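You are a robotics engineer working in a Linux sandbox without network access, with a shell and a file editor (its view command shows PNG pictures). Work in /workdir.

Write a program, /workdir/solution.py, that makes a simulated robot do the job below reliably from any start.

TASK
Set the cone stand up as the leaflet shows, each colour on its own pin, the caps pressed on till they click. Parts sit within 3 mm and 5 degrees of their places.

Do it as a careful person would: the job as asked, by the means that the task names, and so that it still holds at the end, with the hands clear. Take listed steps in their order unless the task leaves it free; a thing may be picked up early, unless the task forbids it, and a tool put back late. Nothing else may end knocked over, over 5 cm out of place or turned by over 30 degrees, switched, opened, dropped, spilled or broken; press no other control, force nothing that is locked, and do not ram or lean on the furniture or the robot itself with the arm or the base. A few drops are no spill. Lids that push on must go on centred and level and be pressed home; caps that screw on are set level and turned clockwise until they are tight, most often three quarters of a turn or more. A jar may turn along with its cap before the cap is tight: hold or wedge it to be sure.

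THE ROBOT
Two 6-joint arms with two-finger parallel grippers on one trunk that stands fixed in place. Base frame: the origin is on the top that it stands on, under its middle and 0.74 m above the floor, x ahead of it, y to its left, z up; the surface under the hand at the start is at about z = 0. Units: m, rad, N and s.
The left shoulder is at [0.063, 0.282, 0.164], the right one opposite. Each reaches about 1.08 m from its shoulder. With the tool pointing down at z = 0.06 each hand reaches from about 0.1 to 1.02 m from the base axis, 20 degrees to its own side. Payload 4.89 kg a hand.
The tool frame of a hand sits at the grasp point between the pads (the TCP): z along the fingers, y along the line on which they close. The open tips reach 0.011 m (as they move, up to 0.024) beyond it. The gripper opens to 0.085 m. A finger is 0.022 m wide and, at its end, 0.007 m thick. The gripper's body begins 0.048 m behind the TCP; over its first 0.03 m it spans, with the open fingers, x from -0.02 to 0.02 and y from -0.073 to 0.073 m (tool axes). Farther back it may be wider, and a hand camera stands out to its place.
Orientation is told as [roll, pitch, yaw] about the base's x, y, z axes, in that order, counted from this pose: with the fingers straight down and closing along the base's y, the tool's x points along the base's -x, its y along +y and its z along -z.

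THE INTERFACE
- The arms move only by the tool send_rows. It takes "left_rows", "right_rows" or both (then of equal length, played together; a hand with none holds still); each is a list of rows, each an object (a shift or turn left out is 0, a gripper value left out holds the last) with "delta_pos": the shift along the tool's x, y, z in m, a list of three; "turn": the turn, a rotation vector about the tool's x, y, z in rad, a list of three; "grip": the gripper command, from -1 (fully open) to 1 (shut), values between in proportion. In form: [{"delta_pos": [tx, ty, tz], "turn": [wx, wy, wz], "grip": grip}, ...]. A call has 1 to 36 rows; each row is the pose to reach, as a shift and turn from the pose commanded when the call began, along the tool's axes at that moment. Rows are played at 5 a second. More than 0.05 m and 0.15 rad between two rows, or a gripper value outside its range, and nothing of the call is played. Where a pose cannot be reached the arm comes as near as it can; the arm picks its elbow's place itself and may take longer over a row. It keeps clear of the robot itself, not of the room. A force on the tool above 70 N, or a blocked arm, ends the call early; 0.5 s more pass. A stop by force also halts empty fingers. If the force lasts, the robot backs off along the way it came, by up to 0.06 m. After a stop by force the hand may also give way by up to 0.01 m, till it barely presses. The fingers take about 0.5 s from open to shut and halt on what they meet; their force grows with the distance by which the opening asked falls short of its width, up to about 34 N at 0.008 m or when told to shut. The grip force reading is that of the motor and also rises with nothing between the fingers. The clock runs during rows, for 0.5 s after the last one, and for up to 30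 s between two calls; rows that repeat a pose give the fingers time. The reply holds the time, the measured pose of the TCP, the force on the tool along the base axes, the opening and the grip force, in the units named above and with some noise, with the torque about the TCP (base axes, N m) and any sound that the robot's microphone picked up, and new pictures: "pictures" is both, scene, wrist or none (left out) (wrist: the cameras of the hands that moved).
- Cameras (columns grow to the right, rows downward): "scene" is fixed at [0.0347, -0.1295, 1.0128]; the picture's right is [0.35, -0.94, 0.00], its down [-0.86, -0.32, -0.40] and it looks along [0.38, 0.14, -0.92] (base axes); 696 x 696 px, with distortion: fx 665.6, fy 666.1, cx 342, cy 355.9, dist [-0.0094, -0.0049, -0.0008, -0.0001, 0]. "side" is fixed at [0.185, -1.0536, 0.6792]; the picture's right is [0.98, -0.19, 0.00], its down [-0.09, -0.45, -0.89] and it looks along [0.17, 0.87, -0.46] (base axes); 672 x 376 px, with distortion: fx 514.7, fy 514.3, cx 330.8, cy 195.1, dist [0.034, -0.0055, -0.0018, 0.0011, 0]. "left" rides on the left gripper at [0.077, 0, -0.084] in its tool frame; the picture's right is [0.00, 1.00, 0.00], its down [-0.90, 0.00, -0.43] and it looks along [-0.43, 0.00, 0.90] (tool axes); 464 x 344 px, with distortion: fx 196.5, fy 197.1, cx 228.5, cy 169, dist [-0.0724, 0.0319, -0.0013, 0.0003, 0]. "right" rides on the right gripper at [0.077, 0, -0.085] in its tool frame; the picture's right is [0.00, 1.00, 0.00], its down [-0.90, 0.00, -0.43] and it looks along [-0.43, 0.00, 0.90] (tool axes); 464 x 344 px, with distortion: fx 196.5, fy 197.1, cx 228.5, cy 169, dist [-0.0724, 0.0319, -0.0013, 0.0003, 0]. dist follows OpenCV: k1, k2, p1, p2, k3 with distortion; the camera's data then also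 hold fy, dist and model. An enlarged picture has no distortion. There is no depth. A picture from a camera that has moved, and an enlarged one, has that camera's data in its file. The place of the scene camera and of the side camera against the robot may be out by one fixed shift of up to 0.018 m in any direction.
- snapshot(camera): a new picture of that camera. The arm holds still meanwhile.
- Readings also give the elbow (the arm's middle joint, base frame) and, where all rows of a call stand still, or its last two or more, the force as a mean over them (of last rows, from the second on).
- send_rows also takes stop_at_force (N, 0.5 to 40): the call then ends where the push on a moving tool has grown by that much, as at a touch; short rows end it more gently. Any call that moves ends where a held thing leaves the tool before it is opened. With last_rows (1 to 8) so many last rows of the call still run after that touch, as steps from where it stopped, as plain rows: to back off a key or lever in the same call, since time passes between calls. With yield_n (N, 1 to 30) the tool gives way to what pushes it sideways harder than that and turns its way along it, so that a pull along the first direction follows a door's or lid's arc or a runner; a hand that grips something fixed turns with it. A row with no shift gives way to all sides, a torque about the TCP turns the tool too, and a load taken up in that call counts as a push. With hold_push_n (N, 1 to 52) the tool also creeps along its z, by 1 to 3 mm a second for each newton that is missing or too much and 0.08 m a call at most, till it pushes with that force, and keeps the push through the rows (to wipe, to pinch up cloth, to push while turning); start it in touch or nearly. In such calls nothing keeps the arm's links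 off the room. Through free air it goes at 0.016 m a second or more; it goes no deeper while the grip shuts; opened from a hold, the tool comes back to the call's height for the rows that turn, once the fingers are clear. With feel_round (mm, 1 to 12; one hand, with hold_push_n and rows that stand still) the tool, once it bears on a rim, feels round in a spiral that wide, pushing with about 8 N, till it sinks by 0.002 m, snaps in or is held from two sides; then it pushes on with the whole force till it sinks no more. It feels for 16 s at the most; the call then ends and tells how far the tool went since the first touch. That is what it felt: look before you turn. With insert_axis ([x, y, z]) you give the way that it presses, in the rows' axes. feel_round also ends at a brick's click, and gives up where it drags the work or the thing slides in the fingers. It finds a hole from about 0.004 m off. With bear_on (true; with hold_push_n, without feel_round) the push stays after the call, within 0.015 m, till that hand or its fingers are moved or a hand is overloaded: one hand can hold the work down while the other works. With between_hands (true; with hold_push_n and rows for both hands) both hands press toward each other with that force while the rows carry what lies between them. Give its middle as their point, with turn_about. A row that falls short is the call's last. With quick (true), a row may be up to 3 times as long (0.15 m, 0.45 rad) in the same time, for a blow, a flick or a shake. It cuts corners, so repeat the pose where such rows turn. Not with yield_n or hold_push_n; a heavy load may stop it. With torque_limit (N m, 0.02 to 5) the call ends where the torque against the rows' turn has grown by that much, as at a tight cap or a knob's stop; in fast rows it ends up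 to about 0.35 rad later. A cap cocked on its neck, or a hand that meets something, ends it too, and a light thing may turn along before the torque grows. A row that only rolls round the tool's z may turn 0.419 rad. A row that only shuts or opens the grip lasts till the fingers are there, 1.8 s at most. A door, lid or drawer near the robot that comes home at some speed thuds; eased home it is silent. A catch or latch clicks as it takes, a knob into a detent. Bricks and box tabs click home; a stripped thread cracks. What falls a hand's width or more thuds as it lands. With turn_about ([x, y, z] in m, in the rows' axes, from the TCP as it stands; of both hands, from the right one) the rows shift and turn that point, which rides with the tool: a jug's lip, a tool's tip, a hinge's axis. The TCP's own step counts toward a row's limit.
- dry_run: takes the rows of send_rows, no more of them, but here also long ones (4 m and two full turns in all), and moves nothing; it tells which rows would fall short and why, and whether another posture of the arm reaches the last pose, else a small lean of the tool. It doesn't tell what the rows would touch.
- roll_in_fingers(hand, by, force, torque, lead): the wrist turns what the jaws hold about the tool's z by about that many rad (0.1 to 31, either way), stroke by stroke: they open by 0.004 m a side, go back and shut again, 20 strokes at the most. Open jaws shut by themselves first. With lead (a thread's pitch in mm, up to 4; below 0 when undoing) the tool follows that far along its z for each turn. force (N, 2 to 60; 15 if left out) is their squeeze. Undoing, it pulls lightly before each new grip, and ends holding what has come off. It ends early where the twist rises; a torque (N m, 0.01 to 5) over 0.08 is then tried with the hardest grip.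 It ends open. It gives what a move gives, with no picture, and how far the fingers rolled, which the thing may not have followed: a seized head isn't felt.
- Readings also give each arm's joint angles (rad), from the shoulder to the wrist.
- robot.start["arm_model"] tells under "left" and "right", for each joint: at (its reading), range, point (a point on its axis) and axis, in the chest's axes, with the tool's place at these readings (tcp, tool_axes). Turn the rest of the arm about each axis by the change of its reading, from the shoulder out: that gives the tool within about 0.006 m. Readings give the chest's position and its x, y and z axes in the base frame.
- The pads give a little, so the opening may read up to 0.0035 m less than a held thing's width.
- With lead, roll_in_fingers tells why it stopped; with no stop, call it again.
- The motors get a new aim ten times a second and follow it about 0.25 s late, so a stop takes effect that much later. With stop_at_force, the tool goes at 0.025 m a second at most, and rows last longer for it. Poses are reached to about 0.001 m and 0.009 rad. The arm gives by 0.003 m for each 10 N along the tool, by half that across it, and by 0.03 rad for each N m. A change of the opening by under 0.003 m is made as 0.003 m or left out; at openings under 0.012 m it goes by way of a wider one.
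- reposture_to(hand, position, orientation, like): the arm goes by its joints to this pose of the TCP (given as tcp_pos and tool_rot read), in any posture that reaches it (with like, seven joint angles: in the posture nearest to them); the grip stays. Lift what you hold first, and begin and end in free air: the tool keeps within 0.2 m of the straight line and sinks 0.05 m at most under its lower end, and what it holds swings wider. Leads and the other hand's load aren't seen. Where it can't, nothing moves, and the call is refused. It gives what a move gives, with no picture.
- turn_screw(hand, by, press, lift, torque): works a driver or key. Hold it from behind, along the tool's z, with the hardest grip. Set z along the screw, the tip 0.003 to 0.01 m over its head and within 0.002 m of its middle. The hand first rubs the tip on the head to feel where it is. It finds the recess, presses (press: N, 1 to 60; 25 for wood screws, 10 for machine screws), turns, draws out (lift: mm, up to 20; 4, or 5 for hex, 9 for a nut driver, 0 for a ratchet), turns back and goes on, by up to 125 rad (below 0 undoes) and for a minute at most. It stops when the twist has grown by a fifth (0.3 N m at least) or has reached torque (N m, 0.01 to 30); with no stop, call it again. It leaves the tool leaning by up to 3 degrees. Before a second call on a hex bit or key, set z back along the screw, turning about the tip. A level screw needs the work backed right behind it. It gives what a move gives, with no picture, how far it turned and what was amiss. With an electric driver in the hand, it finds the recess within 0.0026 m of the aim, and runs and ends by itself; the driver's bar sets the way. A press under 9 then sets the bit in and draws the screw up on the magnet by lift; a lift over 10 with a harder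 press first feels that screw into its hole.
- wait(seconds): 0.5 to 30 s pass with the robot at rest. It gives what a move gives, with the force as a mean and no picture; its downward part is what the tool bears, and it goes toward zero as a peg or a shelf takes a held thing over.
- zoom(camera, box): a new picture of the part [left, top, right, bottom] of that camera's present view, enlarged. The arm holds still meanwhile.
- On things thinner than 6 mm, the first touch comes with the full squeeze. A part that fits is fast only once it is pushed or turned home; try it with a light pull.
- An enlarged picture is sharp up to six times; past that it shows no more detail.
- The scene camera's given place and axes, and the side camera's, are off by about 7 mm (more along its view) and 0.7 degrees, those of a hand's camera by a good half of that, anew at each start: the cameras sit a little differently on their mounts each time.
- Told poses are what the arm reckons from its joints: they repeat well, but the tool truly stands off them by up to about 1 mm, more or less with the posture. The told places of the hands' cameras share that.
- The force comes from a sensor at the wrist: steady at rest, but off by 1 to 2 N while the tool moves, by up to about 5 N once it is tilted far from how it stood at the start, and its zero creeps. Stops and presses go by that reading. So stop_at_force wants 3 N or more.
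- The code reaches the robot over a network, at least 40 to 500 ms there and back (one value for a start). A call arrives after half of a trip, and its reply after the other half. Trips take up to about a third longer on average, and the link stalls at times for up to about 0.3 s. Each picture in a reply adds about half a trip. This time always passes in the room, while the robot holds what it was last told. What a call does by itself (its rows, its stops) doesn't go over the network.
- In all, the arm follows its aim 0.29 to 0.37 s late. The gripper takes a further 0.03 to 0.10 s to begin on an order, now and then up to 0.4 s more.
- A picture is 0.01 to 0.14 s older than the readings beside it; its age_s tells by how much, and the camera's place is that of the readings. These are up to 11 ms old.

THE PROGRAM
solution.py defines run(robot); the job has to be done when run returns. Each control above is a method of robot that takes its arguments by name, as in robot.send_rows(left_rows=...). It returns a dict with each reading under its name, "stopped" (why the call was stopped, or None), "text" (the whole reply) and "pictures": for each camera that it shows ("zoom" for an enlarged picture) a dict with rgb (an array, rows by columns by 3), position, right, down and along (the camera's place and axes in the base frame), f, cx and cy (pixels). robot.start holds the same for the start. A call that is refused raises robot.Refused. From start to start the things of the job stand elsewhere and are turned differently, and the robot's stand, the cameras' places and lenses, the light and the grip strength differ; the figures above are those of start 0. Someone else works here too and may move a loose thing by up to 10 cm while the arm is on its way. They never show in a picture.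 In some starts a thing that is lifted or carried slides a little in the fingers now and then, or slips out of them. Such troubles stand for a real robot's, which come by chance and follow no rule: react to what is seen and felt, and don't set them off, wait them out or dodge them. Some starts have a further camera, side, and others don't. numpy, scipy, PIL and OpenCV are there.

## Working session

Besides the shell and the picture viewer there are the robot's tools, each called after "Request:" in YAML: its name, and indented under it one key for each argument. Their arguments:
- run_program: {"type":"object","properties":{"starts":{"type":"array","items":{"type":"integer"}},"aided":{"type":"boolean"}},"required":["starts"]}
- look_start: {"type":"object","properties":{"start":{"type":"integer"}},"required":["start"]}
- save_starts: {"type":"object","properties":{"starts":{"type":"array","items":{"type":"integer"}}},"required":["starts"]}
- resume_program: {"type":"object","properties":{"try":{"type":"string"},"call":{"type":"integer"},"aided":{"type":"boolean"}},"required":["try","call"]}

Start 0 reads:
clock: 0.0
left_tcp_pos: [0.6015, 0.2964, 0.2657]
left_tool_rot: [0.0, 0.0, 0.0]
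left_force: [0.0, 0.0, 0.0]
left_ft_torque: [0.0, 0.0, 0.0]
left_gripper_width: 0.0851
left_gripper_force: 0.1
left_joint angles: [-0.019, 0.129, 0.0, 1.641, 1.772, 1.571, -0.019]
left_elbow: [0.1148, 0.414, 0.5849]
right_tcp_pos: [0.5805, -0.2633, 0.3417]
right_tool_rot: [0.0, 0.0, 0.0]
right_force: [0.0, 0.0, 0.0]
right_ft_torque: [0.0, 0.0, 0.0]
right_gripper_width: 0.0851
right_gripper_force: 0.2
right_joint angles: [0.044, 0.082, 0.0, 1.499, 1.581, 1.571, 0.044]
right_elbow: [0.0939, -0.4119, 0.5879]
chest position: [0.0001, 0.0, 0.1641]
chest axes: [[1.0, 0.0, 0.0], [0.0, 1.0, 0.0], [0.0, 0.0, 1.0]]
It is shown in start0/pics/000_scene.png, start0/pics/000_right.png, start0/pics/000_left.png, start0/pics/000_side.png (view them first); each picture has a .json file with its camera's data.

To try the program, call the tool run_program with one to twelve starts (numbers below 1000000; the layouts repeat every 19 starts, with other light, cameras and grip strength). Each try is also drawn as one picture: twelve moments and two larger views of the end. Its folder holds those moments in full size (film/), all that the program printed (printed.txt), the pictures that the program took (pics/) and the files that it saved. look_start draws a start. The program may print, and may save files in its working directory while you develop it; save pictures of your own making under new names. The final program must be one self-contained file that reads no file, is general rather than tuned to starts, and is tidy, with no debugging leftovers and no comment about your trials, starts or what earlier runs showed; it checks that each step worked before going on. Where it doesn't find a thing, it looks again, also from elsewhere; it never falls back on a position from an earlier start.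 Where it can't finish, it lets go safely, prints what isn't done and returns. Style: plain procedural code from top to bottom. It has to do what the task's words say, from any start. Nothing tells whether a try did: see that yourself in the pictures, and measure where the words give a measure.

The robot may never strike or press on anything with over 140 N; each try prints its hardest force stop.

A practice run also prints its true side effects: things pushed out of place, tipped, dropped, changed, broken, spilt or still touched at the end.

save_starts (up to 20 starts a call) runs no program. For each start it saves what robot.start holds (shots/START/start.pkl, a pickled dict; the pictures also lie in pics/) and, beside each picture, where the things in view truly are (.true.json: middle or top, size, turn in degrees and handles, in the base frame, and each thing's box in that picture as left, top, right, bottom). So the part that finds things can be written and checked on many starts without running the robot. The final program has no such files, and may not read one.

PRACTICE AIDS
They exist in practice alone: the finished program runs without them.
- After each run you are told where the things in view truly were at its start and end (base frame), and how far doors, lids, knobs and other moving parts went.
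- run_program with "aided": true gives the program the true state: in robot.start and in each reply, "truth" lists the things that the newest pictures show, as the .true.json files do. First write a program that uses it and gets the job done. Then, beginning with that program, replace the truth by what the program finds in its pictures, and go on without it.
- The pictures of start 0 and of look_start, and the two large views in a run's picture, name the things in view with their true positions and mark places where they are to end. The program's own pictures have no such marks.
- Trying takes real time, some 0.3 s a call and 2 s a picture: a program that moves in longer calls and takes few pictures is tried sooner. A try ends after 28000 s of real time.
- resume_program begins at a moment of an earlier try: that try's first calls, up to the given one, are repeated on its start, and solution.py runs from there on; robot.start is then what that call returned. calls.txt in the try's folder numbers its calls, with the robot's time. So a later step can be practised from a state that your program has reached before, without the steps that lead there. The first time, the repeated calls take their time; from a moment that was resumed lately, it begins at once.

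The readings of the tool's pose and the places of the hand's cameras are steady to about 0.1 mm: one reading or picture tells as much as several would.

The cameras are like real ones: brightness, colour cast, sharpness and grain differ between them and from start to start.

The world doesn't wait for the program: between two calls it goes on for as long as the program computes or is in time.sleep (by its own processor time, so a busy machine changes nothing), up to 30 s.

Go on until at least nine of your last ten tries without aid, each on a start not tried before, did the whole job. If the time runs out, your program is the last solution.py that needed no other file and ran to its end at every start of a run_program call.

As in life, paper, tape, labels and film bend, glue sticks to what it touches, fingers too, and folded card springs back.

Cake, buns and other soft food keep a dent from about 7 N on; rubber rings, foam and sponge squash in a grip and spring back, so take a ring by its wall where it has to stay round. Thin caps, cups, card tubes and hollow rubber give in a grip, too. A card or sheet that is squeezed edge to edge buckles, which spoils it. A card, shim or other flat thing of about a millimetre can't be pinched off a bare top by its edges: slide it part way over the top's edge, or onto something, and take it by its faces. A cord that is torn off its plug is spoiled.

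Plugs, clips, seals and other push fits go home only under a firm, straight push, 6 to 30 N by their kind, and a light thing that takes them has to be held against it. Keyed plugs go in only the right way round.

```bash
cd /workdir; ls -laR . | head -50; for f in start0/pics/*.json; do echo $f; cat $f; echo; done; nproc; python3 -V; python3 -c "import cv2, scipy, numpy; print(cv2.__version__, scipy.__version__, numpy.__version__)"
```

```text
.:
total 16
drwxr-xr-x  4 agent agent 4096 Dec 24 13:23 .
drwxr-xr-x 22 root  root  4096 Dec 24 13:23 ..
drwxr-xr-x  2 agent agent 4096 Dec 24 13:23 pics
drwxr-xr-x  3 agent agent 4096 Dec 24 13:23 start0

./pics:
total 8
drwxr-xr-x 2 agent agent 4096 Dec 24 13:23 .
drwxr-xr-x 4 agent agent 4096 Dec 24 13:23 ..

./start0:
total 12
drwxr-xr-x 3 agent agent 4096 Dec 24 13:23 .
drwxr-xr-x 4 agent agent 4096 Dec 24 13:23 ..
drwxr-xr-x 2 agent agent 4096 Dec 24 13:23 pics

./start0/pics:
total 1392
drwxr-xr-x 2 agent agent   4096 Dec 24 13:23 .
drwxr-xr-x 3 agent agent   4096 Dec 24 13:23 ..
-rw-r--r-- 1 agent agent    272 Jan  1  1970 000_left.json
-rw-r--r-- 1 agent agent 237456 Jan  1  1970 000_left.png
-rw-r--r-- 1 agent agent    277 Jan  1  1970 000_right.json
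-rw-r--r-- 1 agent agent 183242 Jan  1  1970 000_right.png
-rw-r--r-- 1 agent agent    280 Jan  1  1970 000_scene.json
-rw-r--r-- 1 agent agent 647370 Jan  1  1970 000_scene.png
-rw-r--r-- 1 agent agent    276 Jan  1  1970 000_side.json
-rw-r--r-- 1 agent agent 323765 Jan  1  1970 000_side.png
start0/pics/000_left.json
{"position": [0.524, 0.2974, 0.3498], "right": [0.0008, 1.0, -0.0017], "down": [0.9028, -0.0, 0.4301], "along": [0.4301, -0.0018, -0.9028], "f": 196.5, "cx": 228.5, "cy": 169.0, "fy": 197.1, "dist": [-0.0724, 0.0319, -0.0013, 0.0003, 0], "model": "radial", "age_s": 0.041}
start0/pics/000_right.json
{"position": [0.5026, -0.2628, 0.4259], "right": [0.0012, 1.0, -0.0009], "down": [0.9028, -0.0006, 0.4301], "along": [0.4301, -0.0013, -0.9028], "f": 196.5, "cx": 228.5, "cy": 169.0, "fy": 197.1, "dist": [-0.0724, 0.0319, -0.0013, 0.0003, 0], "model": "radial", "age_s": 0.035}
start0/pics/000_scene.json
{"position": [0.0347, -0.1295, 1.0128], "right": [0.3502, -0.9367, 0.0], "down": [-0.8582, -0.3208, -0.4007], "along": [0.3753, 0.1403, -0.9162], "f": 665.6, "cx": 342.0, "cy": 355.9, "fy": 666.1, "dist": [-0.0094, -0.0049, -0.0008, -0.0001, 0], "model": "radial", "age_s": 0.015}
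start0/pics/000_side.json
{"position": [0.185, -1.0536, 0.6792], "right": [0.9817, -0.1907, 0.0], "down": [-0.0873, -0.4497, -0.8889], "along": [0.1695, 0.8726, -0.4581], "f": 514.7, "cx": 330.8, "cy": 195.1, "fy": 514.3, "dist": [0.034, -0.0055, -0.0018, 0.0011, 0], "model": "radial", "age_s": 0.034}
2
Python 3.13.15
4.12.0 1.16.1 2.3.5
```

View /workdir/start0/pics/000_scene.png

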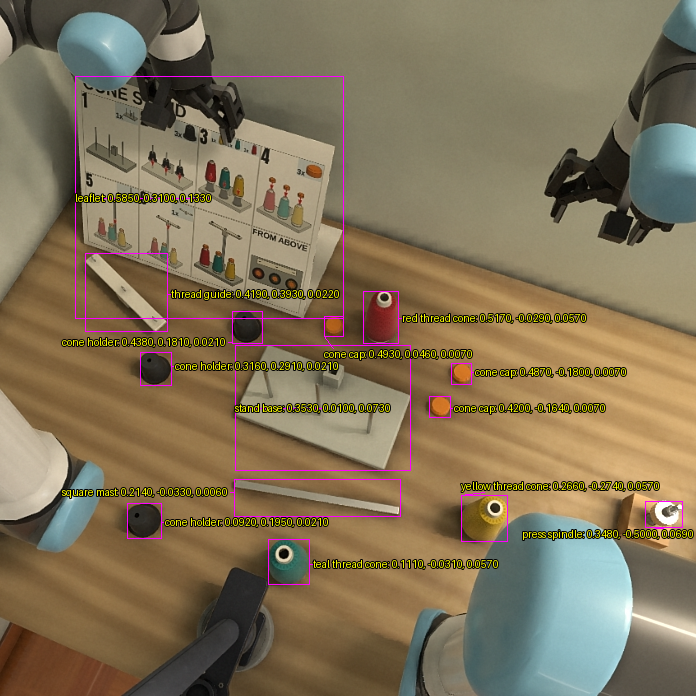

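View /workdir/start0/pics/000_right.png

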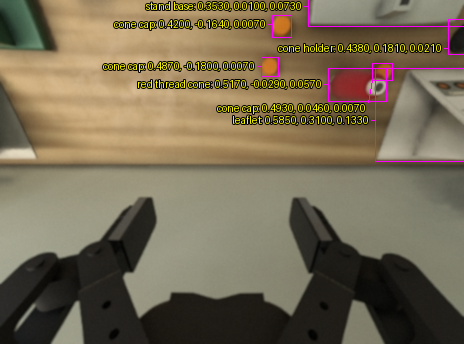

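View /workdir/start0/pics/000_left.png

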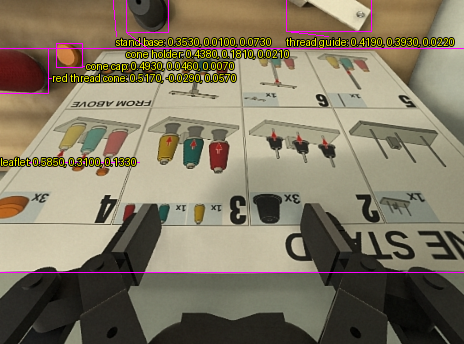

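View /workdir/start0/pics/000_side.png

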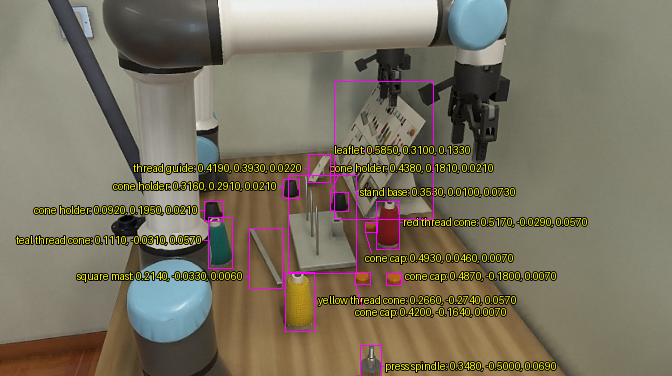

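Request:
save_starts:
  starts: [0,1,2,3,4,5,6,7,8,9,10,11,12,13,14,15,16,17,18]

```text
shots/0: start.pkl, pics/000_scene.true.json, pics/000_right.true.json, pics/000_left.true.json, pics/000_side.true.json
shots/1: start.pkl, pics/000_scene.true.json, pics/000_right.true.json, pics/000_left.true.json, pics/000_side.true.json
shots/2: start.pkl, pics/000_scene.true.json, pics/000_right.true.json, pics/000_left.true.json, pics/000_side.true.json
shots/3: start.pkl, pics/000_scene.true.json, pics/000_right.true.json, pics/000_left.true.json, pics/000_side.true.json
shots/4: start.pkl, pics/000_scene.true.json, pics/000_right.true.json, pics/000_left.true.json, pics/000_side.true.json
shots/5: start.pkl, pics/000_scene.true.json, pics/000_right.true.json, pics/000_left.true.json, pics/000_side.true.json
shots/6: start.pkl, pics/000_scene.true.json, pics/000_right.true.json, pics/000_left.true.json, pics/000_side.true.json
shots/7: start.pkl, pics/000_scene.true.json, pics/000_right.true.json, pics/000_left.true.json, pics/000_side.true.json
shots/8: start.pkl, pics/000_scene.true.json, pics/000_right.true.json, pics/000_left.true.json, pics/000_side.true.json
shots/9: start.pkl, pics/000_scene.true.json, pics/000_right.true.json, pics/000_left.true.json, pics/000_side.true.json
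shots/10: start.pkl, pics/000_scene.true.json, pics/000_right.true.json, pics/000_left.true.json, pics/000_side.true.json
shots/11: start.pkl, pics/000_scene.true.json, pics/000_right.true.json, pics/000_left.true.json, pics/000_side.true.json
shots/12: start.pkl, pics/000_scene.true.json, pics/000_right.true.json, pics/000_left.true.json, pics/000_side.true.json
shots/13: start.pkl, pics/000_scene.true.json, pics/000_right.true.json, pics/000_left.true.json, pics/000_side.true.json
shots/14: start.pkl, pics/000_scene.true.json, pics/000_right.true.json, pics/000_left.true.json, pics/000_side.true.json
shots/15: start.pkl, pics/000_scene.true.json, pics/000_right.true.json, pics/000_left.true.json, pics/000_side.true.json
shots/16: start.pkl, pics/000_scene.true.json, pics/000_right.true.json, pics/000_left.true.json, pics/000_side.true.json
shots/17: start.pkl, pics/000_scene.true.json, pics/000_right.true.json, pics/000_left.true.json, pics/000_side.true.json
shots/18: start.pkl, pics/000_scene.true.json, pics/000_right.true.json, pics/000_left.true.json, pics/000_side.true.json
```

```bash
cd /workdir; ls -la shots/0 shots/0/pics; cat shots/0/pics/000_scene.true.json; echo; python3 -c "
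import pickle
d=pickle.load(open('shots/0/start.pkl','rb'))
for k,v in d.items():
    if k=='pictures':
        for c,p in v.items(): print(c,{a:(b if a!='rgb' else b.shape) for a,b in p.items()})
    else: print(k,v)
"
```

```text
shots/0:
total 3116
drwxr-xr-x  3 agent agent    4096 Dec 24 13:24 .
drwxr-xr-x 21 agent agent    4096 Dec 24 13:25 ..
drwxr-xr-x  2 agent agent    4096 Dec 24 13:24 pics
-rw-r--r--  1 agent agent 3174423 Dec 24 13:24 start.pkl

shots/0/pics:
total 1388
drwxr-xr-x 2 agent agent   4096 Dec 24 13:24 .
drwxr-xr-x 3 agent agent   4096 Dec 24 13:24 ..
-rw-r--r-- 1 agent agent    272 Jan  1  1970 000_left.json
-rw-r--r-- 1 agent agent 235454 Jan  1  1970 000_left.png
-rw-r--r-- 1 agent agent   2175 Jan  1  1970 000_left.true.json
-rw-r--r-- 1 agent agent    277 Jan  1  1970 000_right.json
-rw-r--r-- 1 agent agent 175010 Jan  1  1970 000_right.png
-rw-r--r-- 1 agent agent   2204 Jan  1  1970 000_right.true.json
-rw-r--r-- 1 agent agent    280 Jan  1  1970 000_scene.json
-rw-r--r-- 1 agent agent 654062 Jan  1  1970 000_scene.png
-rw-r--r-- 1 agent agent   2415 Jan  1  1970 000_scene.true.json
-rw-r--r-- 1 agent agent    276 Jan  1  1970 000_side.json
-rw-r--r-- 1 agent agent 311172 Jan  1  1970 000_side.png
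-rw-r--r-- 1 agent agent   2417 Jan  1  1970 000_side.true.json
{"time_s": 0.0, "things": [{"name": "stand base", "centre": [0.353, 0.01, 0.073], "size": [0.25, 0.13, 0.146], "yaw": -90.0, "tilt": 0, "foot_top_z": [0.0, 0.146], "box": [235, 345, 410, 470]}, {"name": "cone holder", "centre": [0.092, 0.195, 0.021], "size": [0.05, 0.05, 0.041], "yaw": -113.0, "tilt": 0, "foot_top_z": [0.0, 0.041], "box": [127, 503, 161, 538]}, {"name": "red thread cone", "centre": [0.517, -0.029, 0.057], "size": [0.058, 0.058, 0.113], "yaw": -141.0, "tilt": 0, "foot_top_z": [0.0, 0.113], "box": [363, 291, 398, 343]}, {"name": "cone holder", "centre": [0.316, 0.291, 0.021], "size": [0.05, 0.05, 0.041], "yaw": -27.0, "tilt": 0, "foot_top_z": [0.0, 0.041], "box": [140, 352, 171, 385]}, {"name": "teal thread cone", "centre": [0.111, -0.031, 0.057], "size": [0.058, 0.058, 0.113], "yaw": -62.0, "tilt": 0, "foot_top_z": [0.0, 0.113], "box": [268, 539, 309, 584]}, {"name": "cone holder", "centre": [0.438, 0.181, 0.021], "size": [0.05, 0.05, 0.041], "yaw": -85.0, "tilt": 0, "foot_top_z": [0.0, 0.041], "box": [232, 311, 262, 343]}, {"name": "yellow thread cone", "centre": [0.266, -0.274, 0.057], "size": [0.058, 0.058, 0.113], "yaw": 65.0, "tilt": 0, "foot_top_z": [0.0, 0.113], "box": [461, 495, 507, 541]}, {"name": "square mast", "centre": [0.214, -0.033, 0.006], "size": [0.012, 0.012, 0.25], "yaw": 68.0, "tilt": 90, "foot_top_z": [0.0, 0.012], "box": [234, 479, 400, 516]}, {"name": "thread guide", "centre": [0.419, 0.393, 0.022], "size": [0.19, 0.025, 0.043], "yaw": 66.0, "tilt": 0, "foot_top_z": [0.0, 0.043], "box": [85, 253, 167, 331]}, {"name": "cone cap", "centre": [0.493, 0.046, 0.007], "size": [0.032, 0.032, 0.014], "yaw": -91.0, "tilt": 0, "foot_top_z": [0.0, 0.014], "box": [324, 316, 343, 336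]}, {"name": "cone cap", "centre": [0.487, -0.18, 0.007], "size": [0.032, 0.032, 0.014], "yaw": 73.0, "tilt": 0, "foot_top_z": [0.0, 0.014], "box": [451, 363, 471, 384]}, {"name": "cone cap", "centre": [0.42, -0.164, 0.007], "size": [0.032, 0.032, 0.014], "yaw": -101.0, "tilt": 0, "foot_top_z": [0.0, 0.014], "box": [429, 396, 450, 417]}, {"name": "leaflet", "centre": [0.585, 0.31, 0.133], "size": [0.42, 0.193, 0.265], "yaw": -90.0, "tilt": 0, "foot_top_z": [0.0, 0.265], "box": [75, 76, 343, 318]}, {"name": "press spindle", "centre": [0.348, -0.5, 0.069], "size": [0.032, 0.032, 0.126], "yaw": -90.0, "tilt": 0, "foot_top_z": [0.006, 0.132], "box": [645, 501, 682, 527]}]}
stopped None
text clock: 0.0
left_tcp_pos: [0.6015, 0.2964, 0.2657]
left_tool_rot: [0.0, 0.0, 0.0]
left_force: [0.0, 0.0, 0.0]
left_ft_torque: [0.0, 0.0, 0.0]
left_gripper_width: 0.0851
left_gripper_force: 0.1
left_joint angles: [-0.019, 0.129, 0.0, 1.641, 1.772, 1.571, -0.019]
left_elbow: [0.1148, 0.414, 0.5849]
right_tcp_pos: [0.5805, -0.2633, 0.3417]
right_tool_rot: [0.0, 0.0, 0.0]
right_force: [0.0, 0.0, 0.0]
right_ft_torque: [0.0, 0.0, 0.0]
right_gripper_width: 0.0851
right_gripper_force: 0.2
right_joint angles: [0.044, 0.082, 0.0, 1.499, 1.581, 1.571, 0.044]
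right_elbow: [0.0939, -0.4119, 0.5879]
chest position: [0.0001, 0.0, 0.1641]
chest axes: [[1.0, 0.0, 0.0], [0.0, 1.0, 0.0], [0.0, 0.0, 1.0]]
clock 0.0
left_tcp_pos [0.6015, 0.2964, 0.2657]
left_tool_rot [0.0, 0.0, 0.0]
left_force [0.0, 0.0, 0.0]
left_ft_torque [0.0, 0.0, 0.0]
left_gripper_width 0.0851
left_gripper_force 0.1
left_joint angles [-0.019, 0.129, 0.0, 1.641, 1.772, 1.571, -0.019]
left_elbow [0.1148, 0.414, 0.5849]
right_tcp_pos [0.5805, -0.2633, 0.3417]
right_tool_rot [0.0, 0.0, 0.0]
right_force [0.0, 0.0, 0.0]
right_ft_torque [0.0, 0.0, 0.0]
right_gripper_width 0.0851
right_gripper_force 0.2
right_joint angles [0.044, 0.082, 0.0, 1.499, 1.581, 1.571, 0.044]
right_elbow [0.0939, -0.4119, 0.5879]
chest position [0.0001, 0.0, 0.1641]
chest axes [[1.0, 0.0, 0.0], [0.0, 1.0, 0.0], [0.0, 0.0, 1.0]]
scene {'position': array([ 0.0347, -0.1295,  1.0128]), 'right': array([ 0.3502, -0.9367,  0.    ]), 'down': array([-0.8582, -0.3208, -0.4007]), 'along': array([ 0.3753,  0.1403, -0.9162]), 'f': 665.6, 'cx': 342.0, 'cy': 355.9, 'fy': 666.1, 'dist': array([-0.0094, -0.0049, -0.0008, -0.0001,  0.    ]), 'model': 'radial', 'age_s': 0.015, 'rgb': (696, 696, 3)}
right {'position': array([ 0.5026, -0.2628,  0.4259]), 'right': array([ 1.2e-03,  1.0e+00, -9.0e-04]), 'down': array([ 9.028e-01, -6.000e-04,  4.301e-01]), 'along': array([ 0.4301, -0.0013, -0.9028]), 'f': 196.5, 'cx': 228.5, 'cy': 169.0, 'fy': 197.1, 'dist': array([-0.0724,  0.0319, -0.0013,  0.0003,  0.    ]), 'model': 'radial', 'age_s': 0.035, 'rgb': (344, 464, 3)}
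left {'position': array([0.524 , 0.2974, 0.3498]), 'right': array([ 8.0e-04,  1.0e+00, -1.7e-03]), 'down': array([ 0.9028, -0.    ,  0.4301]), 'along': array([ 0.4301, -0.0018, -0.9028]), 'f': 196.5, 'cx': 228.5, 'cy': 169.0, 'fy': 197.1, 'dist': array([-0.0724,  0.0319, -0.0013,  0.0003,  0.    ]), 'model': 'radial', 'age_s': 0.041, 'rgb': (344, 464, 3)}
side {'position': array([ 0.185 , -1.0536,  0.6792]), 'right': array([ 0.9817, -0.1907,  0.    ]), 'down': array([-0.0873, -0.4497, -0.8889]), 'along': array([ 0.1695,  0.8726, -0.4581]), 'f': 514.7, 'cx': 330.8, 'cy': 195.1, 'fy': 514.3, 'dist': array([ 0.034 , -0.0055, -0.0018,  0.0011,  0.    ]), 'model': 'radial', 'age_s': 0.034, 'rgb': (376, 672, 3)}
arm_model {'left': {'at': [-0.01937, 0.12915, 0.0, 1.64131, 1.77099, 1.57027, -0.01902], 'range': [[-2.96706, 2.96706], [-1.65806, 1.95477], [0.0, 0.0], [0.03491, 2.86234], [-1.15192, 4.76475], [-2.96706, 2.96706], [-3.05433, 3.05433]], 'point': [[0.06, 0.42, 0.0], [0.0627, 0.282, 0.0], [0.0627, 0.282, 0.0], [0.1149, 0.4141, 0.4215], [0.499, 0.4215, 0.3437], [0.5015, 0.2946, 0.3437], [0.6015, 0.2964, 0.2438]], 'axis': [[0.0, 0.0, -1.0], [-0.0194, 0.9998, 0.0], [0.0, 0.0, 0.0], [-0.0194, 0.9998, 0.0], [0.0194, -0.9998, 0.0], [0.9998, 0.0194, 0.0005], [-0.0005, 0.0006, 1.0]], 'slides': [False, False, False, False, False, False, False], 'tcp': [0.6016, 0.2964, 0.1017], 'tool_axes': [[-1.0, -0.0004, -0.0005], [-0.0004, 1.0, -0.0006], [0.0005, -0.0006, -1.0]]}, 'right': {'at': [0.04294, 0.08151, 0.0, 1.49906, 1.58109, 1.57062, 0.04294], 'range': [[-2.96706, 2.96706], [-1.65806, 1.95477], [0.0, 0.0], [0.03491, 2.86234], [-1.15192, 4.76475], [-2.96706, 2.96706], [-3.05433, 3.05433]], 'point': [[0.06, -0.42, 0.0], [0.0541, -0.2821, 0.0], [0.0541, -0.2821, 0.0], [0.0943, -0.4115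, 0.4236], [0.4859, -0.3947, 0.4198], [0.4804, -0.2678, 0.4198], [0.5804, -0.2635, 0.3198]], 'axis': [[0.0, 0.0, 1.0], [-0.043, 0.9991, 0.0], [0.0, 0.0, 0.0], [-0.043, 0.9991, 0.0], [0.043, -0.9991, 0.0], [-0.9991, -0.043, -0.0003], [0.0003, 0.0001, -1.0]], 'slides': [False, False, False, False, False, False, False], 'tcp': [0.5804, -0.2634, 0.1777], 'tool_axes': [[-1.0, 0.0, -0.0003], [0.0, 1.0, 0.0001], [0.0003, 0.0001, -1.0]]}}
```

View /workdir/shots/0/pics/000_scene.png

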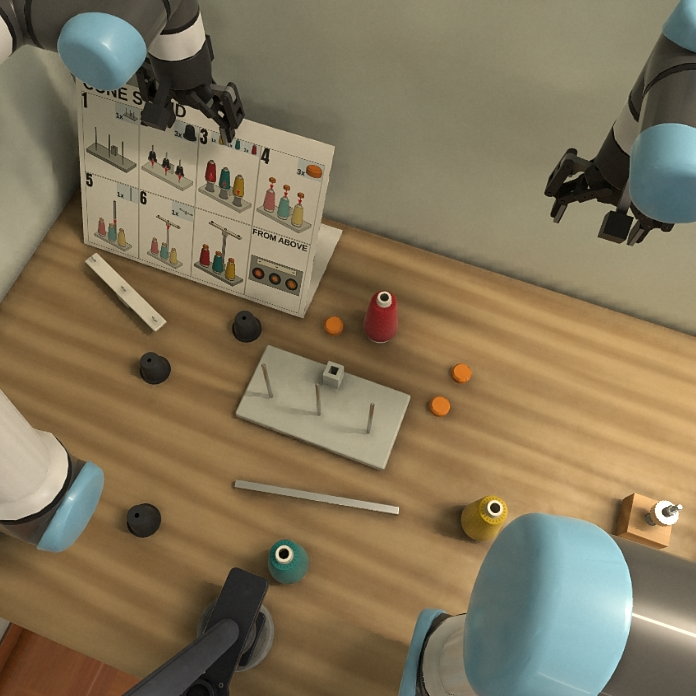

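```bash
cd /workdir; mkdir -p view; python3 -c "
import cv2, numpy as np
ims=[cv2.imread(f'shots/{i}/pics/000_scene.png') for i in range(19)]
print([im.shape for im in ims])
for k in range(5):
    g=ims[1+4*k:5+4*k]
    g=[cv2.resize(x,(696,696)) for x in g]
    while len(g)<4: g.append(np.zeros_like(g[0]))
    cv2.imwrite(f'view/m{k}.png',np.vstack([np.hstack(g[:2]),np.hstack(g[2:])]))
"
python3 -c "
import json
for i in range(19):
    seen={}
    for c in ['scene','side','left','right']:
        for t in json.load(open(f'shots/{i}/pics/000_{c}.true.json'))['things']:
            seen.setdefault((t['name'],tuple(t['centre'])),t)
    print(i, '; '.join(f\"{t['name'].replace('thread ','').replace('cone ','')} {t['centre'][0]:.2f},{t['centre'][1]:.2f}\"+(f\" y{t['yaw']:.0f}\" if t['name'] in ('stand base','square mast','thread guide','leaflet') else '') for t in seen.values()))
"
```

```text
[(696, 696, 3), (696, 696, 3), (696, 696, 3), (696, 696, 3), (696, 696, 3), (696, 696, 3), (696, 696, 3), (696, 696, 3), (696, 696, 3), (696, 696, 3), (696, 696, 3), (696, 696, 3), (696, 696, 3), (696, 696, 3), (696, 696, 3), (696, 696, 3), (696, 696, 3), (696, 696, 3), (696, 696, 3)]
0 stand base 0.35,0.01 y-90; holder 0.09,0.20; red cone 0.52,-0.03; holder 0.32,0.29; teal cone 0.11,-0.03; holder 0.44,0.18; yellow cone 0.27,-0.27; square mast 0.21,-0.03 y68; guide 0.42,0.39 y66; cap 0.49,0.05; cap 0.49,-0.18; cap 0.42,-0.16; leaflet 0.58,0.31 y-90; press spindle 0.35,-0.50
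1 stand base 0.36,0.00 y-91; holder 0.39,0.21; red cone 0.55,-0.12; holder 0.18,0.21; teal cone 0.10,0.02; holder 0.48,0.00; yellow cone 0.24,-0.23; square mast 0.23,-0.01 y69; guide 0.38,0.40 y-107; cap 0.03,-0.24; cap 0.13,0.13; cap 0.34,-0.41; leaflet 0.58,0.31 y-90; press spindle 0.35,-0.50; press frame 0.36,-0.66; punch die 0.24,-0.46
2 stand base 0.36,0.01 y-81; holder 0.29,0.34; red cone 0.40,-0.20; holder 0.38,0.31; teal cone 0.60,-0.22; holder 0.17,0.09; yellow cone 0.53,-0.07; square mast 0.25,0.04 y56; guide 0.47,0.26 y-95; cap 0.21,-0.24; cap 0.30,-0.38; cap 0.47,-0.29; leaflet 0.61,0.27 y-88; press spindle 0.40,-0.50
3 stand base 0.40,-0.04 y-90; holder 0.18,-0.02; red cone 0.55,-0.14; holder 0.34,0.19; teal cone 0.16,0.11; holder 0.58,-0.04; yellow cone 0.33,-0.38; square mast 0.25,0.06 y60; guide 0.30,0.31 y26; cap 0.42,-0.36; cap 0.12,-0.22; cap 0.30,-0.20; leaflet 0.60,0.24 y-87; press spindle 0.40,-0.55; press frame 0.41,-0.71; punch die 0.29,-0.51
4 stand base 0.35,0.06 y-90; holder 0.17,0.31; red cone 0.13,-0.24; holder 0.11,-0.03; teal cone 0.33,-0.32; holder 0.55,0.05; yellow cone 0.41,-0.18; square mast 0.20,0.14 y50; guide 0.34,0.25 y19; cap 0.22,-0.09; cap 0.32,-0.17; cap 0.48,0.00; leaflet 0.58,0.36 y-90; press spindle 0.35,-0.45; punch die 0.24,-0.41; cup die 0.24,-0.48
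5 stand base 0.45,-0.08 y9; holder 0.34,0.12; red cone 0.47,-0.38; holder 0.38,0.23; teal cone 0.14,-0.20; holder 0.25,0.23; yellow cone 0.28,-0.27; square mast 0.22,0.03 y39; guide 0.47,0.14 y-85; cap 0.38,-0.24; cap 0.45,-0.23; cap 0.57,-0.23; leaflet 0.61,0.31 y-91; press spindle 0.40,-0.55; press frame 0.41,-0.71
6 stand base 0.32,0.01 y-177; holder 0.06,0.13; red cone 0.27,-0.26; holder 0.22,0.35; teal cone 0.46,-0.14; holder 0.21,0.14; yellow cone 0.07,-0.10; square mast 0.14,0.14 y54; guide 0.35,0.26 y-100; cap 0.17,-0.15; cap 0.11,-0.29; cap 0.17,-0.28; leaflet 0.52,0.40 y-93
7 stand base 0.40,-0.05 y-104; holder 0.24,0.25; red cone 0.45,-0.33; holder 0.39,0.26; teal cone 0.12,-0.22; holder 0.14,-0.02; yellow cone 0.49,-0.24; square mast 0.25,-0.03 y61; guide 0.48,0.21 y-90; cap 0.45,-0.42; cap 0.61,-0.10; cap 0.27,-0.26; leaflet 0.61,0.32 y-89; punch die 0.29,-0.51; press spindle 0.40,-0.55
8 stand base 0.35,0.01 y-90; holder 0.47,0.04; red cone 0.13,-0.05; holder 0.18,0.26; teal cone 0.37,-0.34; holder 0.30,0.26; yellow cone 0.32,-0.22; square mast 0.22,0.08 y68; guide 0.40,0.29 y65; cap 0.24,-0.14; cap 0.48,-0.13; cap 0.12,0.15; leaflet 0.58,0.31 y-90; press spindle 0.35,-0.50
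9 stand base 0.36,0.07 y-83; holder 0.37,0.29; red cone 0.17,-0.15; holder 0.34,0.45; teal cone 0.19,0.16; holder 0.54,0.06; yellow cone 0.49,-0.15; square mast 0.26,0.09 y57; guide 0.46,0.37 y-103; cap 0.27,-0.22; cap 0.07,-0.18; cap 0.45,-0.23; leaflet 0.61,0.35 y-91; press spindle 0.40,-0.45
10 stand base 0.35,-0.05 y-86; holder 0.10,-0.04; red cone 0.30,-0.39; holder 0.32,0.32; teal cone 0.20,-0.20; holder 0.51,-0.01; yellow cone 0.60,-0.11; square mast 0.18,0.07 y71; guide 0.41,0.26 y109; cap 0.43,-0.23; cap 0.40,-0.32; cap 0.10,-0.30; leaflet 0.58,0.26 y-90; press spindle 0.35,-0.55
11 stand base 0.35,-0.08 y-91; holder 0.16,0.24; red cone 0.21,-0.43; holder 0.35,0.25; teal cone 0.31,-0.32; holder 0.35,0.17; yellow cone 0.16,-0.05; square mast 0.24,-0.00 y51; guide 0.46,0.18 y-89; cap 0.10,-0.21; cap 0.42,-0.35; cap 0.17,-0.16; leaflet 0.61,0.29 y-89; press spindle 0.40,-0.55
12 stand base 0.33,0.03 y-74; holder 0.11,0.18; red cone 0.14,-0.24; holder 0.20,0.22; teal cone 0.49,-0.07; holder 0.23,0.34; yellow cone 0.47,-0.26; square mast 0.20,0.04 y56; guide 0.41,0.30 y63; cap 0.14,0.07; cap 0.37,-0.16; cap 0.10,-0.02; leaflet 0.58,0.31 y-90; press spindle 0.35,-0.50
13 stand base 0.39,-0.00 y-84; holder 0.33,0.40; red cone 0.52,-0.31; holder 0.19,0.33; teal cone 0.15,-0.14; holder 0.39,0.24; yellow cone 0.55,-0.20; square mast 0.23,0.08 y44; guide 0.47,0.27 y-91; cap 0.34,-0.32; cap 0.55,-0.02; cap 0.18,-0.27; leaflet 0.61,0.32 y-90; press spindle 0.40,-0.50; press frame 0.41,-0.66
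14 stand base 0.56,-0.08 y168; holder 0.28,0.16; red cone 0.23,-0.25; holder 0.40,0.27; teal cone 0.38,-0.18; holder 0.30,0.01; yellow cone 0.41,-0.29; square mast 0.22,-0.03 y55; guide 0.42,0.11 y56; cap 0.29,-0.07; cap 0.56,-0.28; cap 0.28,0.08; leaflet 0.62,0.30 y-91
15 stand base 0.41,0.02 y-97; holder 0.36,0.24; red cone 0.39,-0.29; holder 0.18,0.26; teal cone 0.17,0.05; holder 0.57,-0.02; yellow cone 0.43,-0.19; square mast 0.25,0.10 y56; guide 0.29,0.37 y-164; cap 0.29,0.07; cap 0.34,-0.16; cap 0.57,-0.13; leaflet 0.61,0.41 y-94; press spindle 0.40,-0.45; punch die 0.29,-0.41
16 stand base 0.40,0.12 y1; holder 0.22,0.33; red cone 0.35,-0.15; holder 0.36,0.27; teal cone 0.24,-0.04; holder 0.08,0.10; yellow cone 0.21,-0.15; square mast 0.21,0.13 y67; guide 0.43,0.32 y-94; cap 0.33,-0.24; cap 0.51,-0.05; cap 0.39,-0.05; leaflet 0.57,0.44 y-93; press spindle 0.35,-0.40
17 stand base 0.36,-0.02 y-90; holder 0.37,0.32; red cone 0.17,-0.04; holder 0.29,0.16; teal cone 0.28,-0.40; holder 0.51,-0.11; yellow cone 0.54,-0.20; square mast 0.24,-0.03 y56; guide 0.48,0.22 y-73; cap 0.22,0.16; cap 0.19,-0.22; cap 0.33,-0.30; leaflet 0.64,0.26 y-90
18 stand base 0.36,0.07 y-83; holder 0.23,0.35; red cone 0.46,-0.22; holder 0.34,0.37; teal cone 0.18,0.19; holder 0.40,0.29; yellow cone 0.50,-0.10; square mast 0.25,0.10 y59; guide 0.47,0.36 y-84; cap 0.29,-0.11; cap 0.11,0.08; cap 0.31,-0.33; leaflet 0.63,0.34 y-90; press spindle 0.40,-0.45; punch die 0.29,-0.41
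```

View /workdir/view/m0.png

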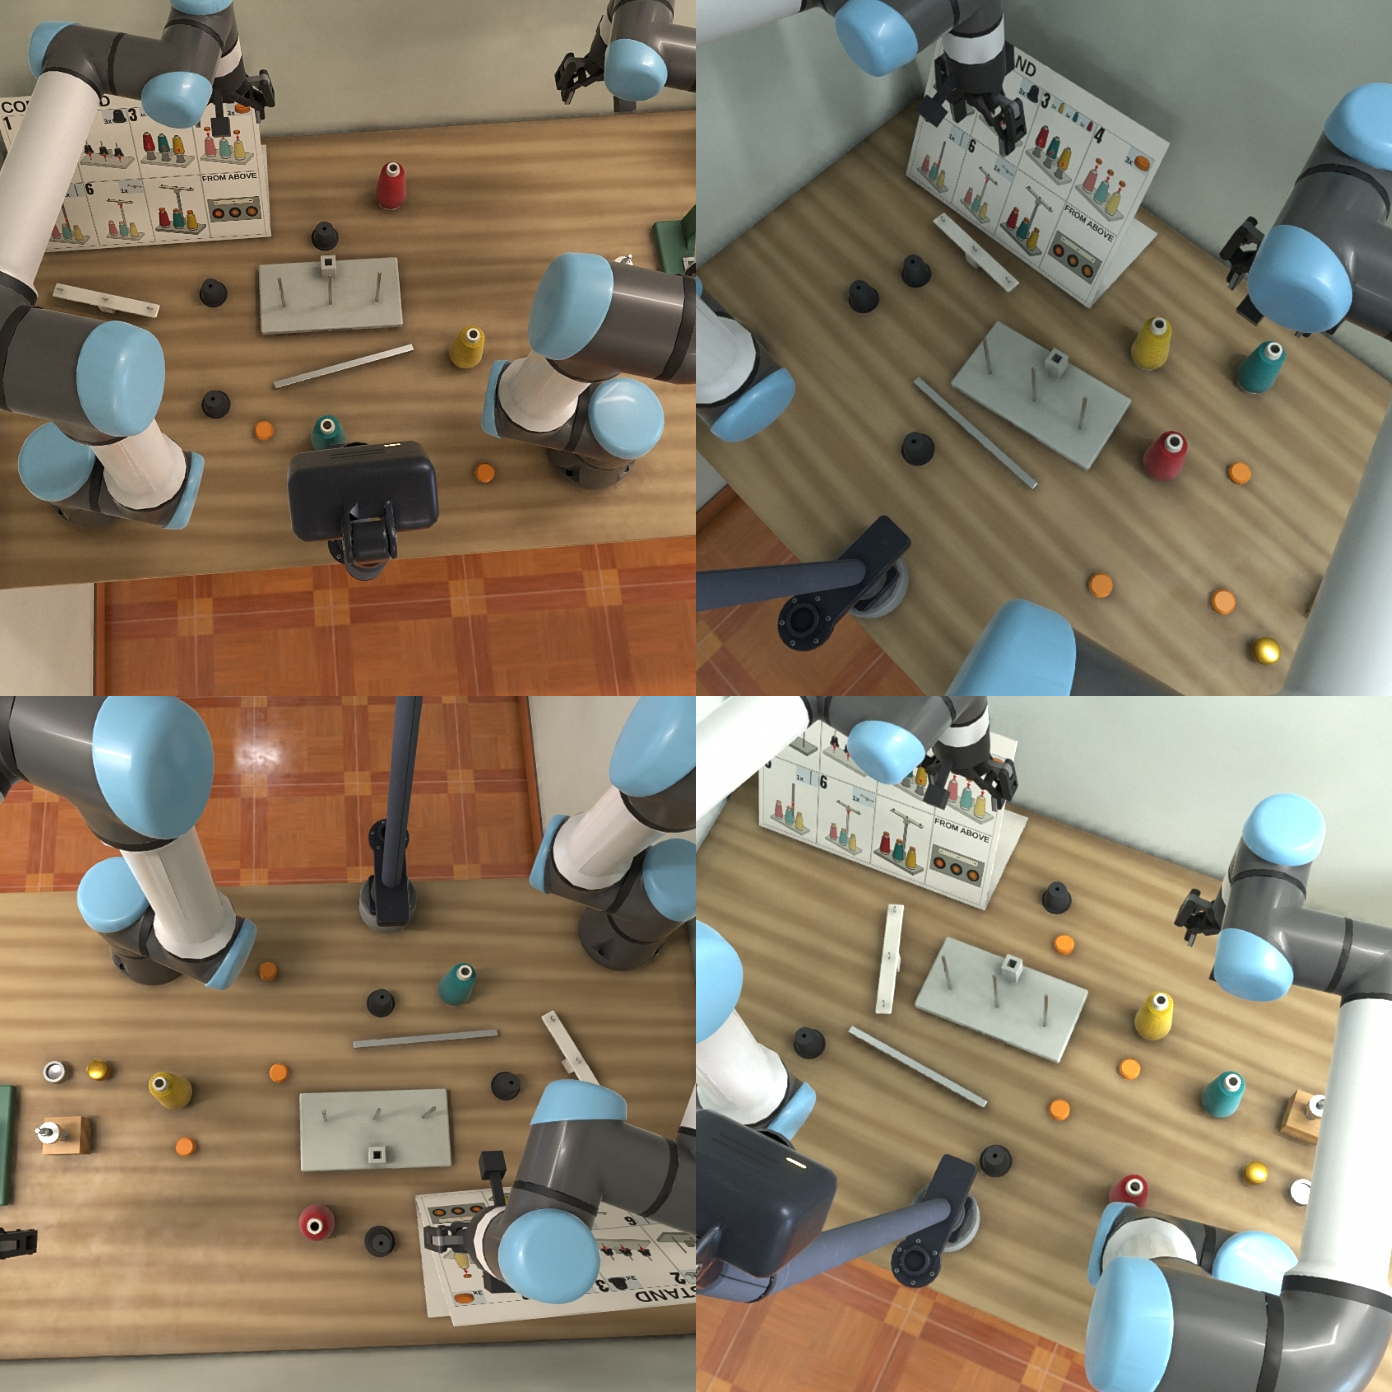

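View /workdir/view/m1.png

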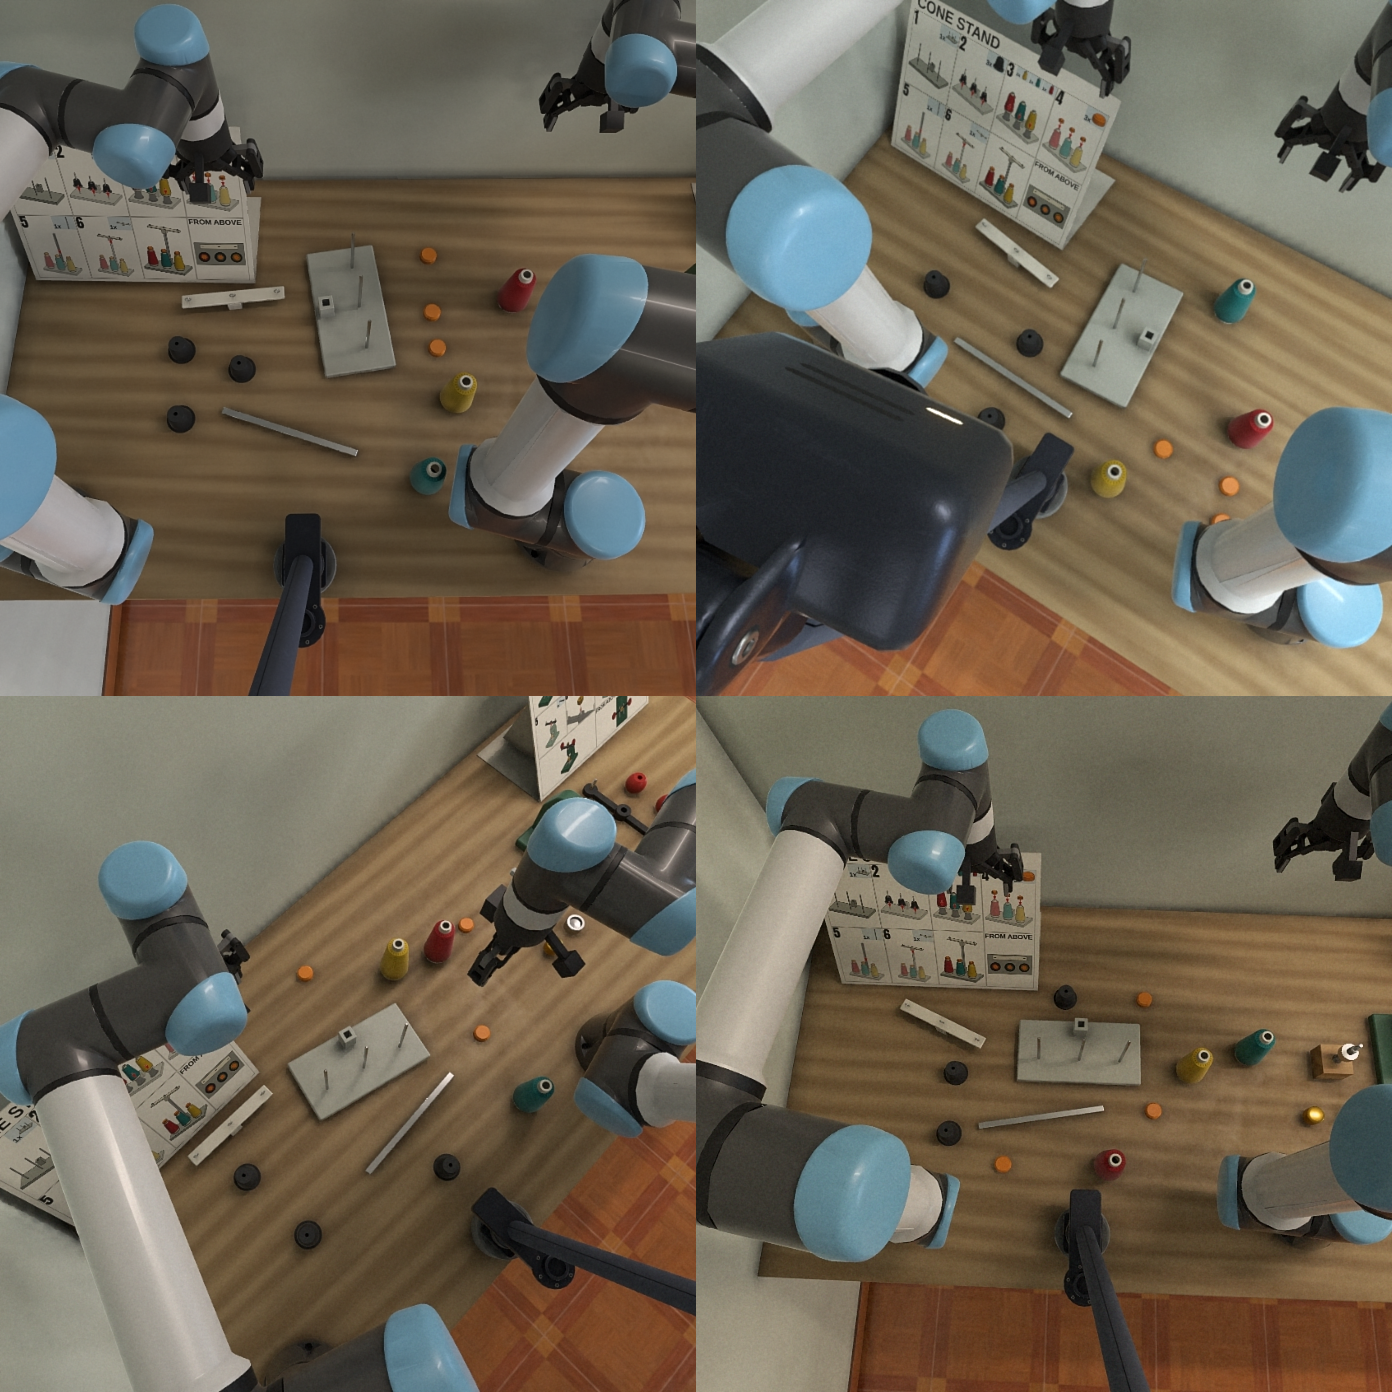

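View /workdir/view/m3.png

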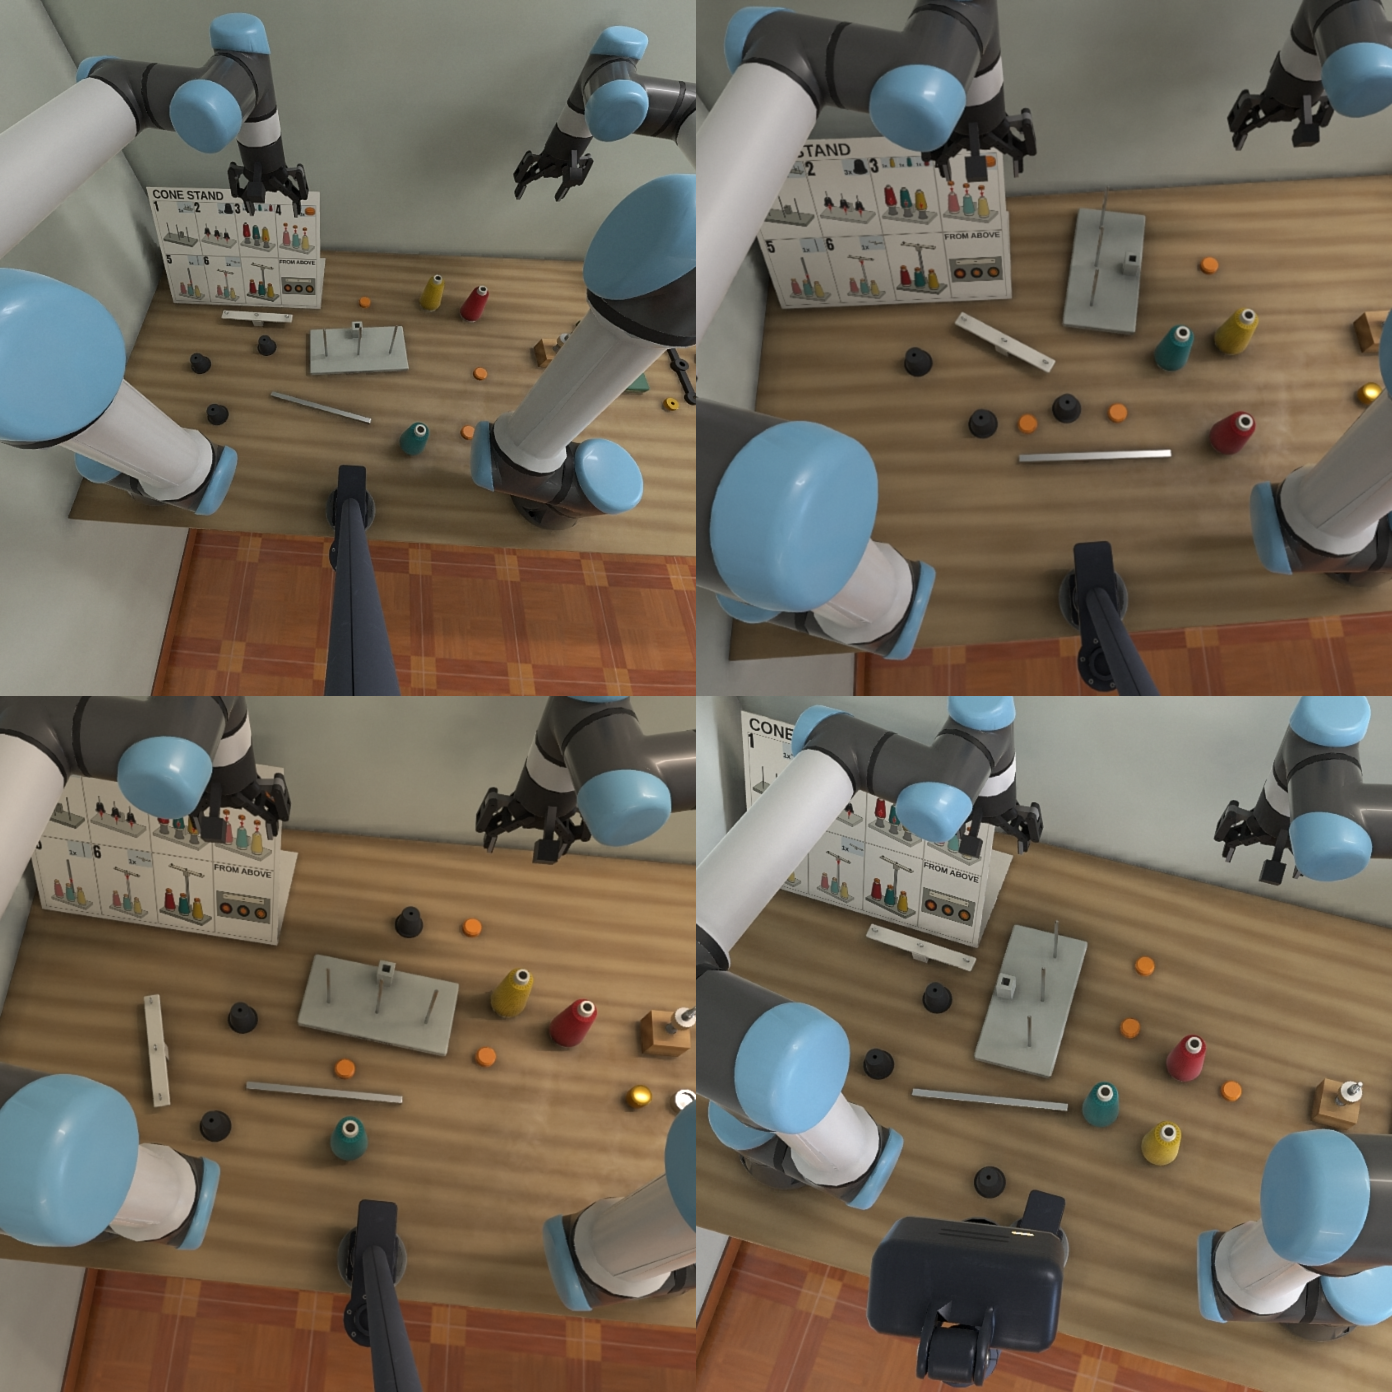

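```bash
cd /workdir; cat > solution.py <<'EOF'
import numpy as np, cv2
def run(robot):
    r = robot.send_rows(left_rows=[{"delta_pos":[0.0,0,-0.04*(i+1)]} for i in range(6)])
    print(r['text'])
    print([k for k in r])
    for i,b in enumerate([[70,60,350,340],[75,80,205,210],[195,110,335,250],[75,160,205,290],[185,190,325,330],[225,320,425,480],[70,235,180,345],[125,340,185,400],[350,280,420,350],[420,355,480,425],[225,440,325,540],[260,525,330,595]]):
        z=robot.zoom(camera='scene', box=b)
        if i==0: print(z['text'], {k:(v if k!='rgb' else v.shape) for k,v in z['pictures']['zoom'].items()})
    z=robot.zoom(camera='side', box=[270,160,380,280])
    print({k:(v if k!='rgb' else v.shape) for k,v in z['pictures']['zoom'].items()})
    z=robot.zoom(camera='side', box=[270,140,340,210])
    z=robot.zoom(camera='left', box=[200,50,340,160])
    print({k:(v if k!='rgb' else v.shape) for k,v in z['pictures']['zoom'].items()})
    z=robot.snapshot(camera='left')
    print(z['text'])
EOF
```

```text
(no output)
```

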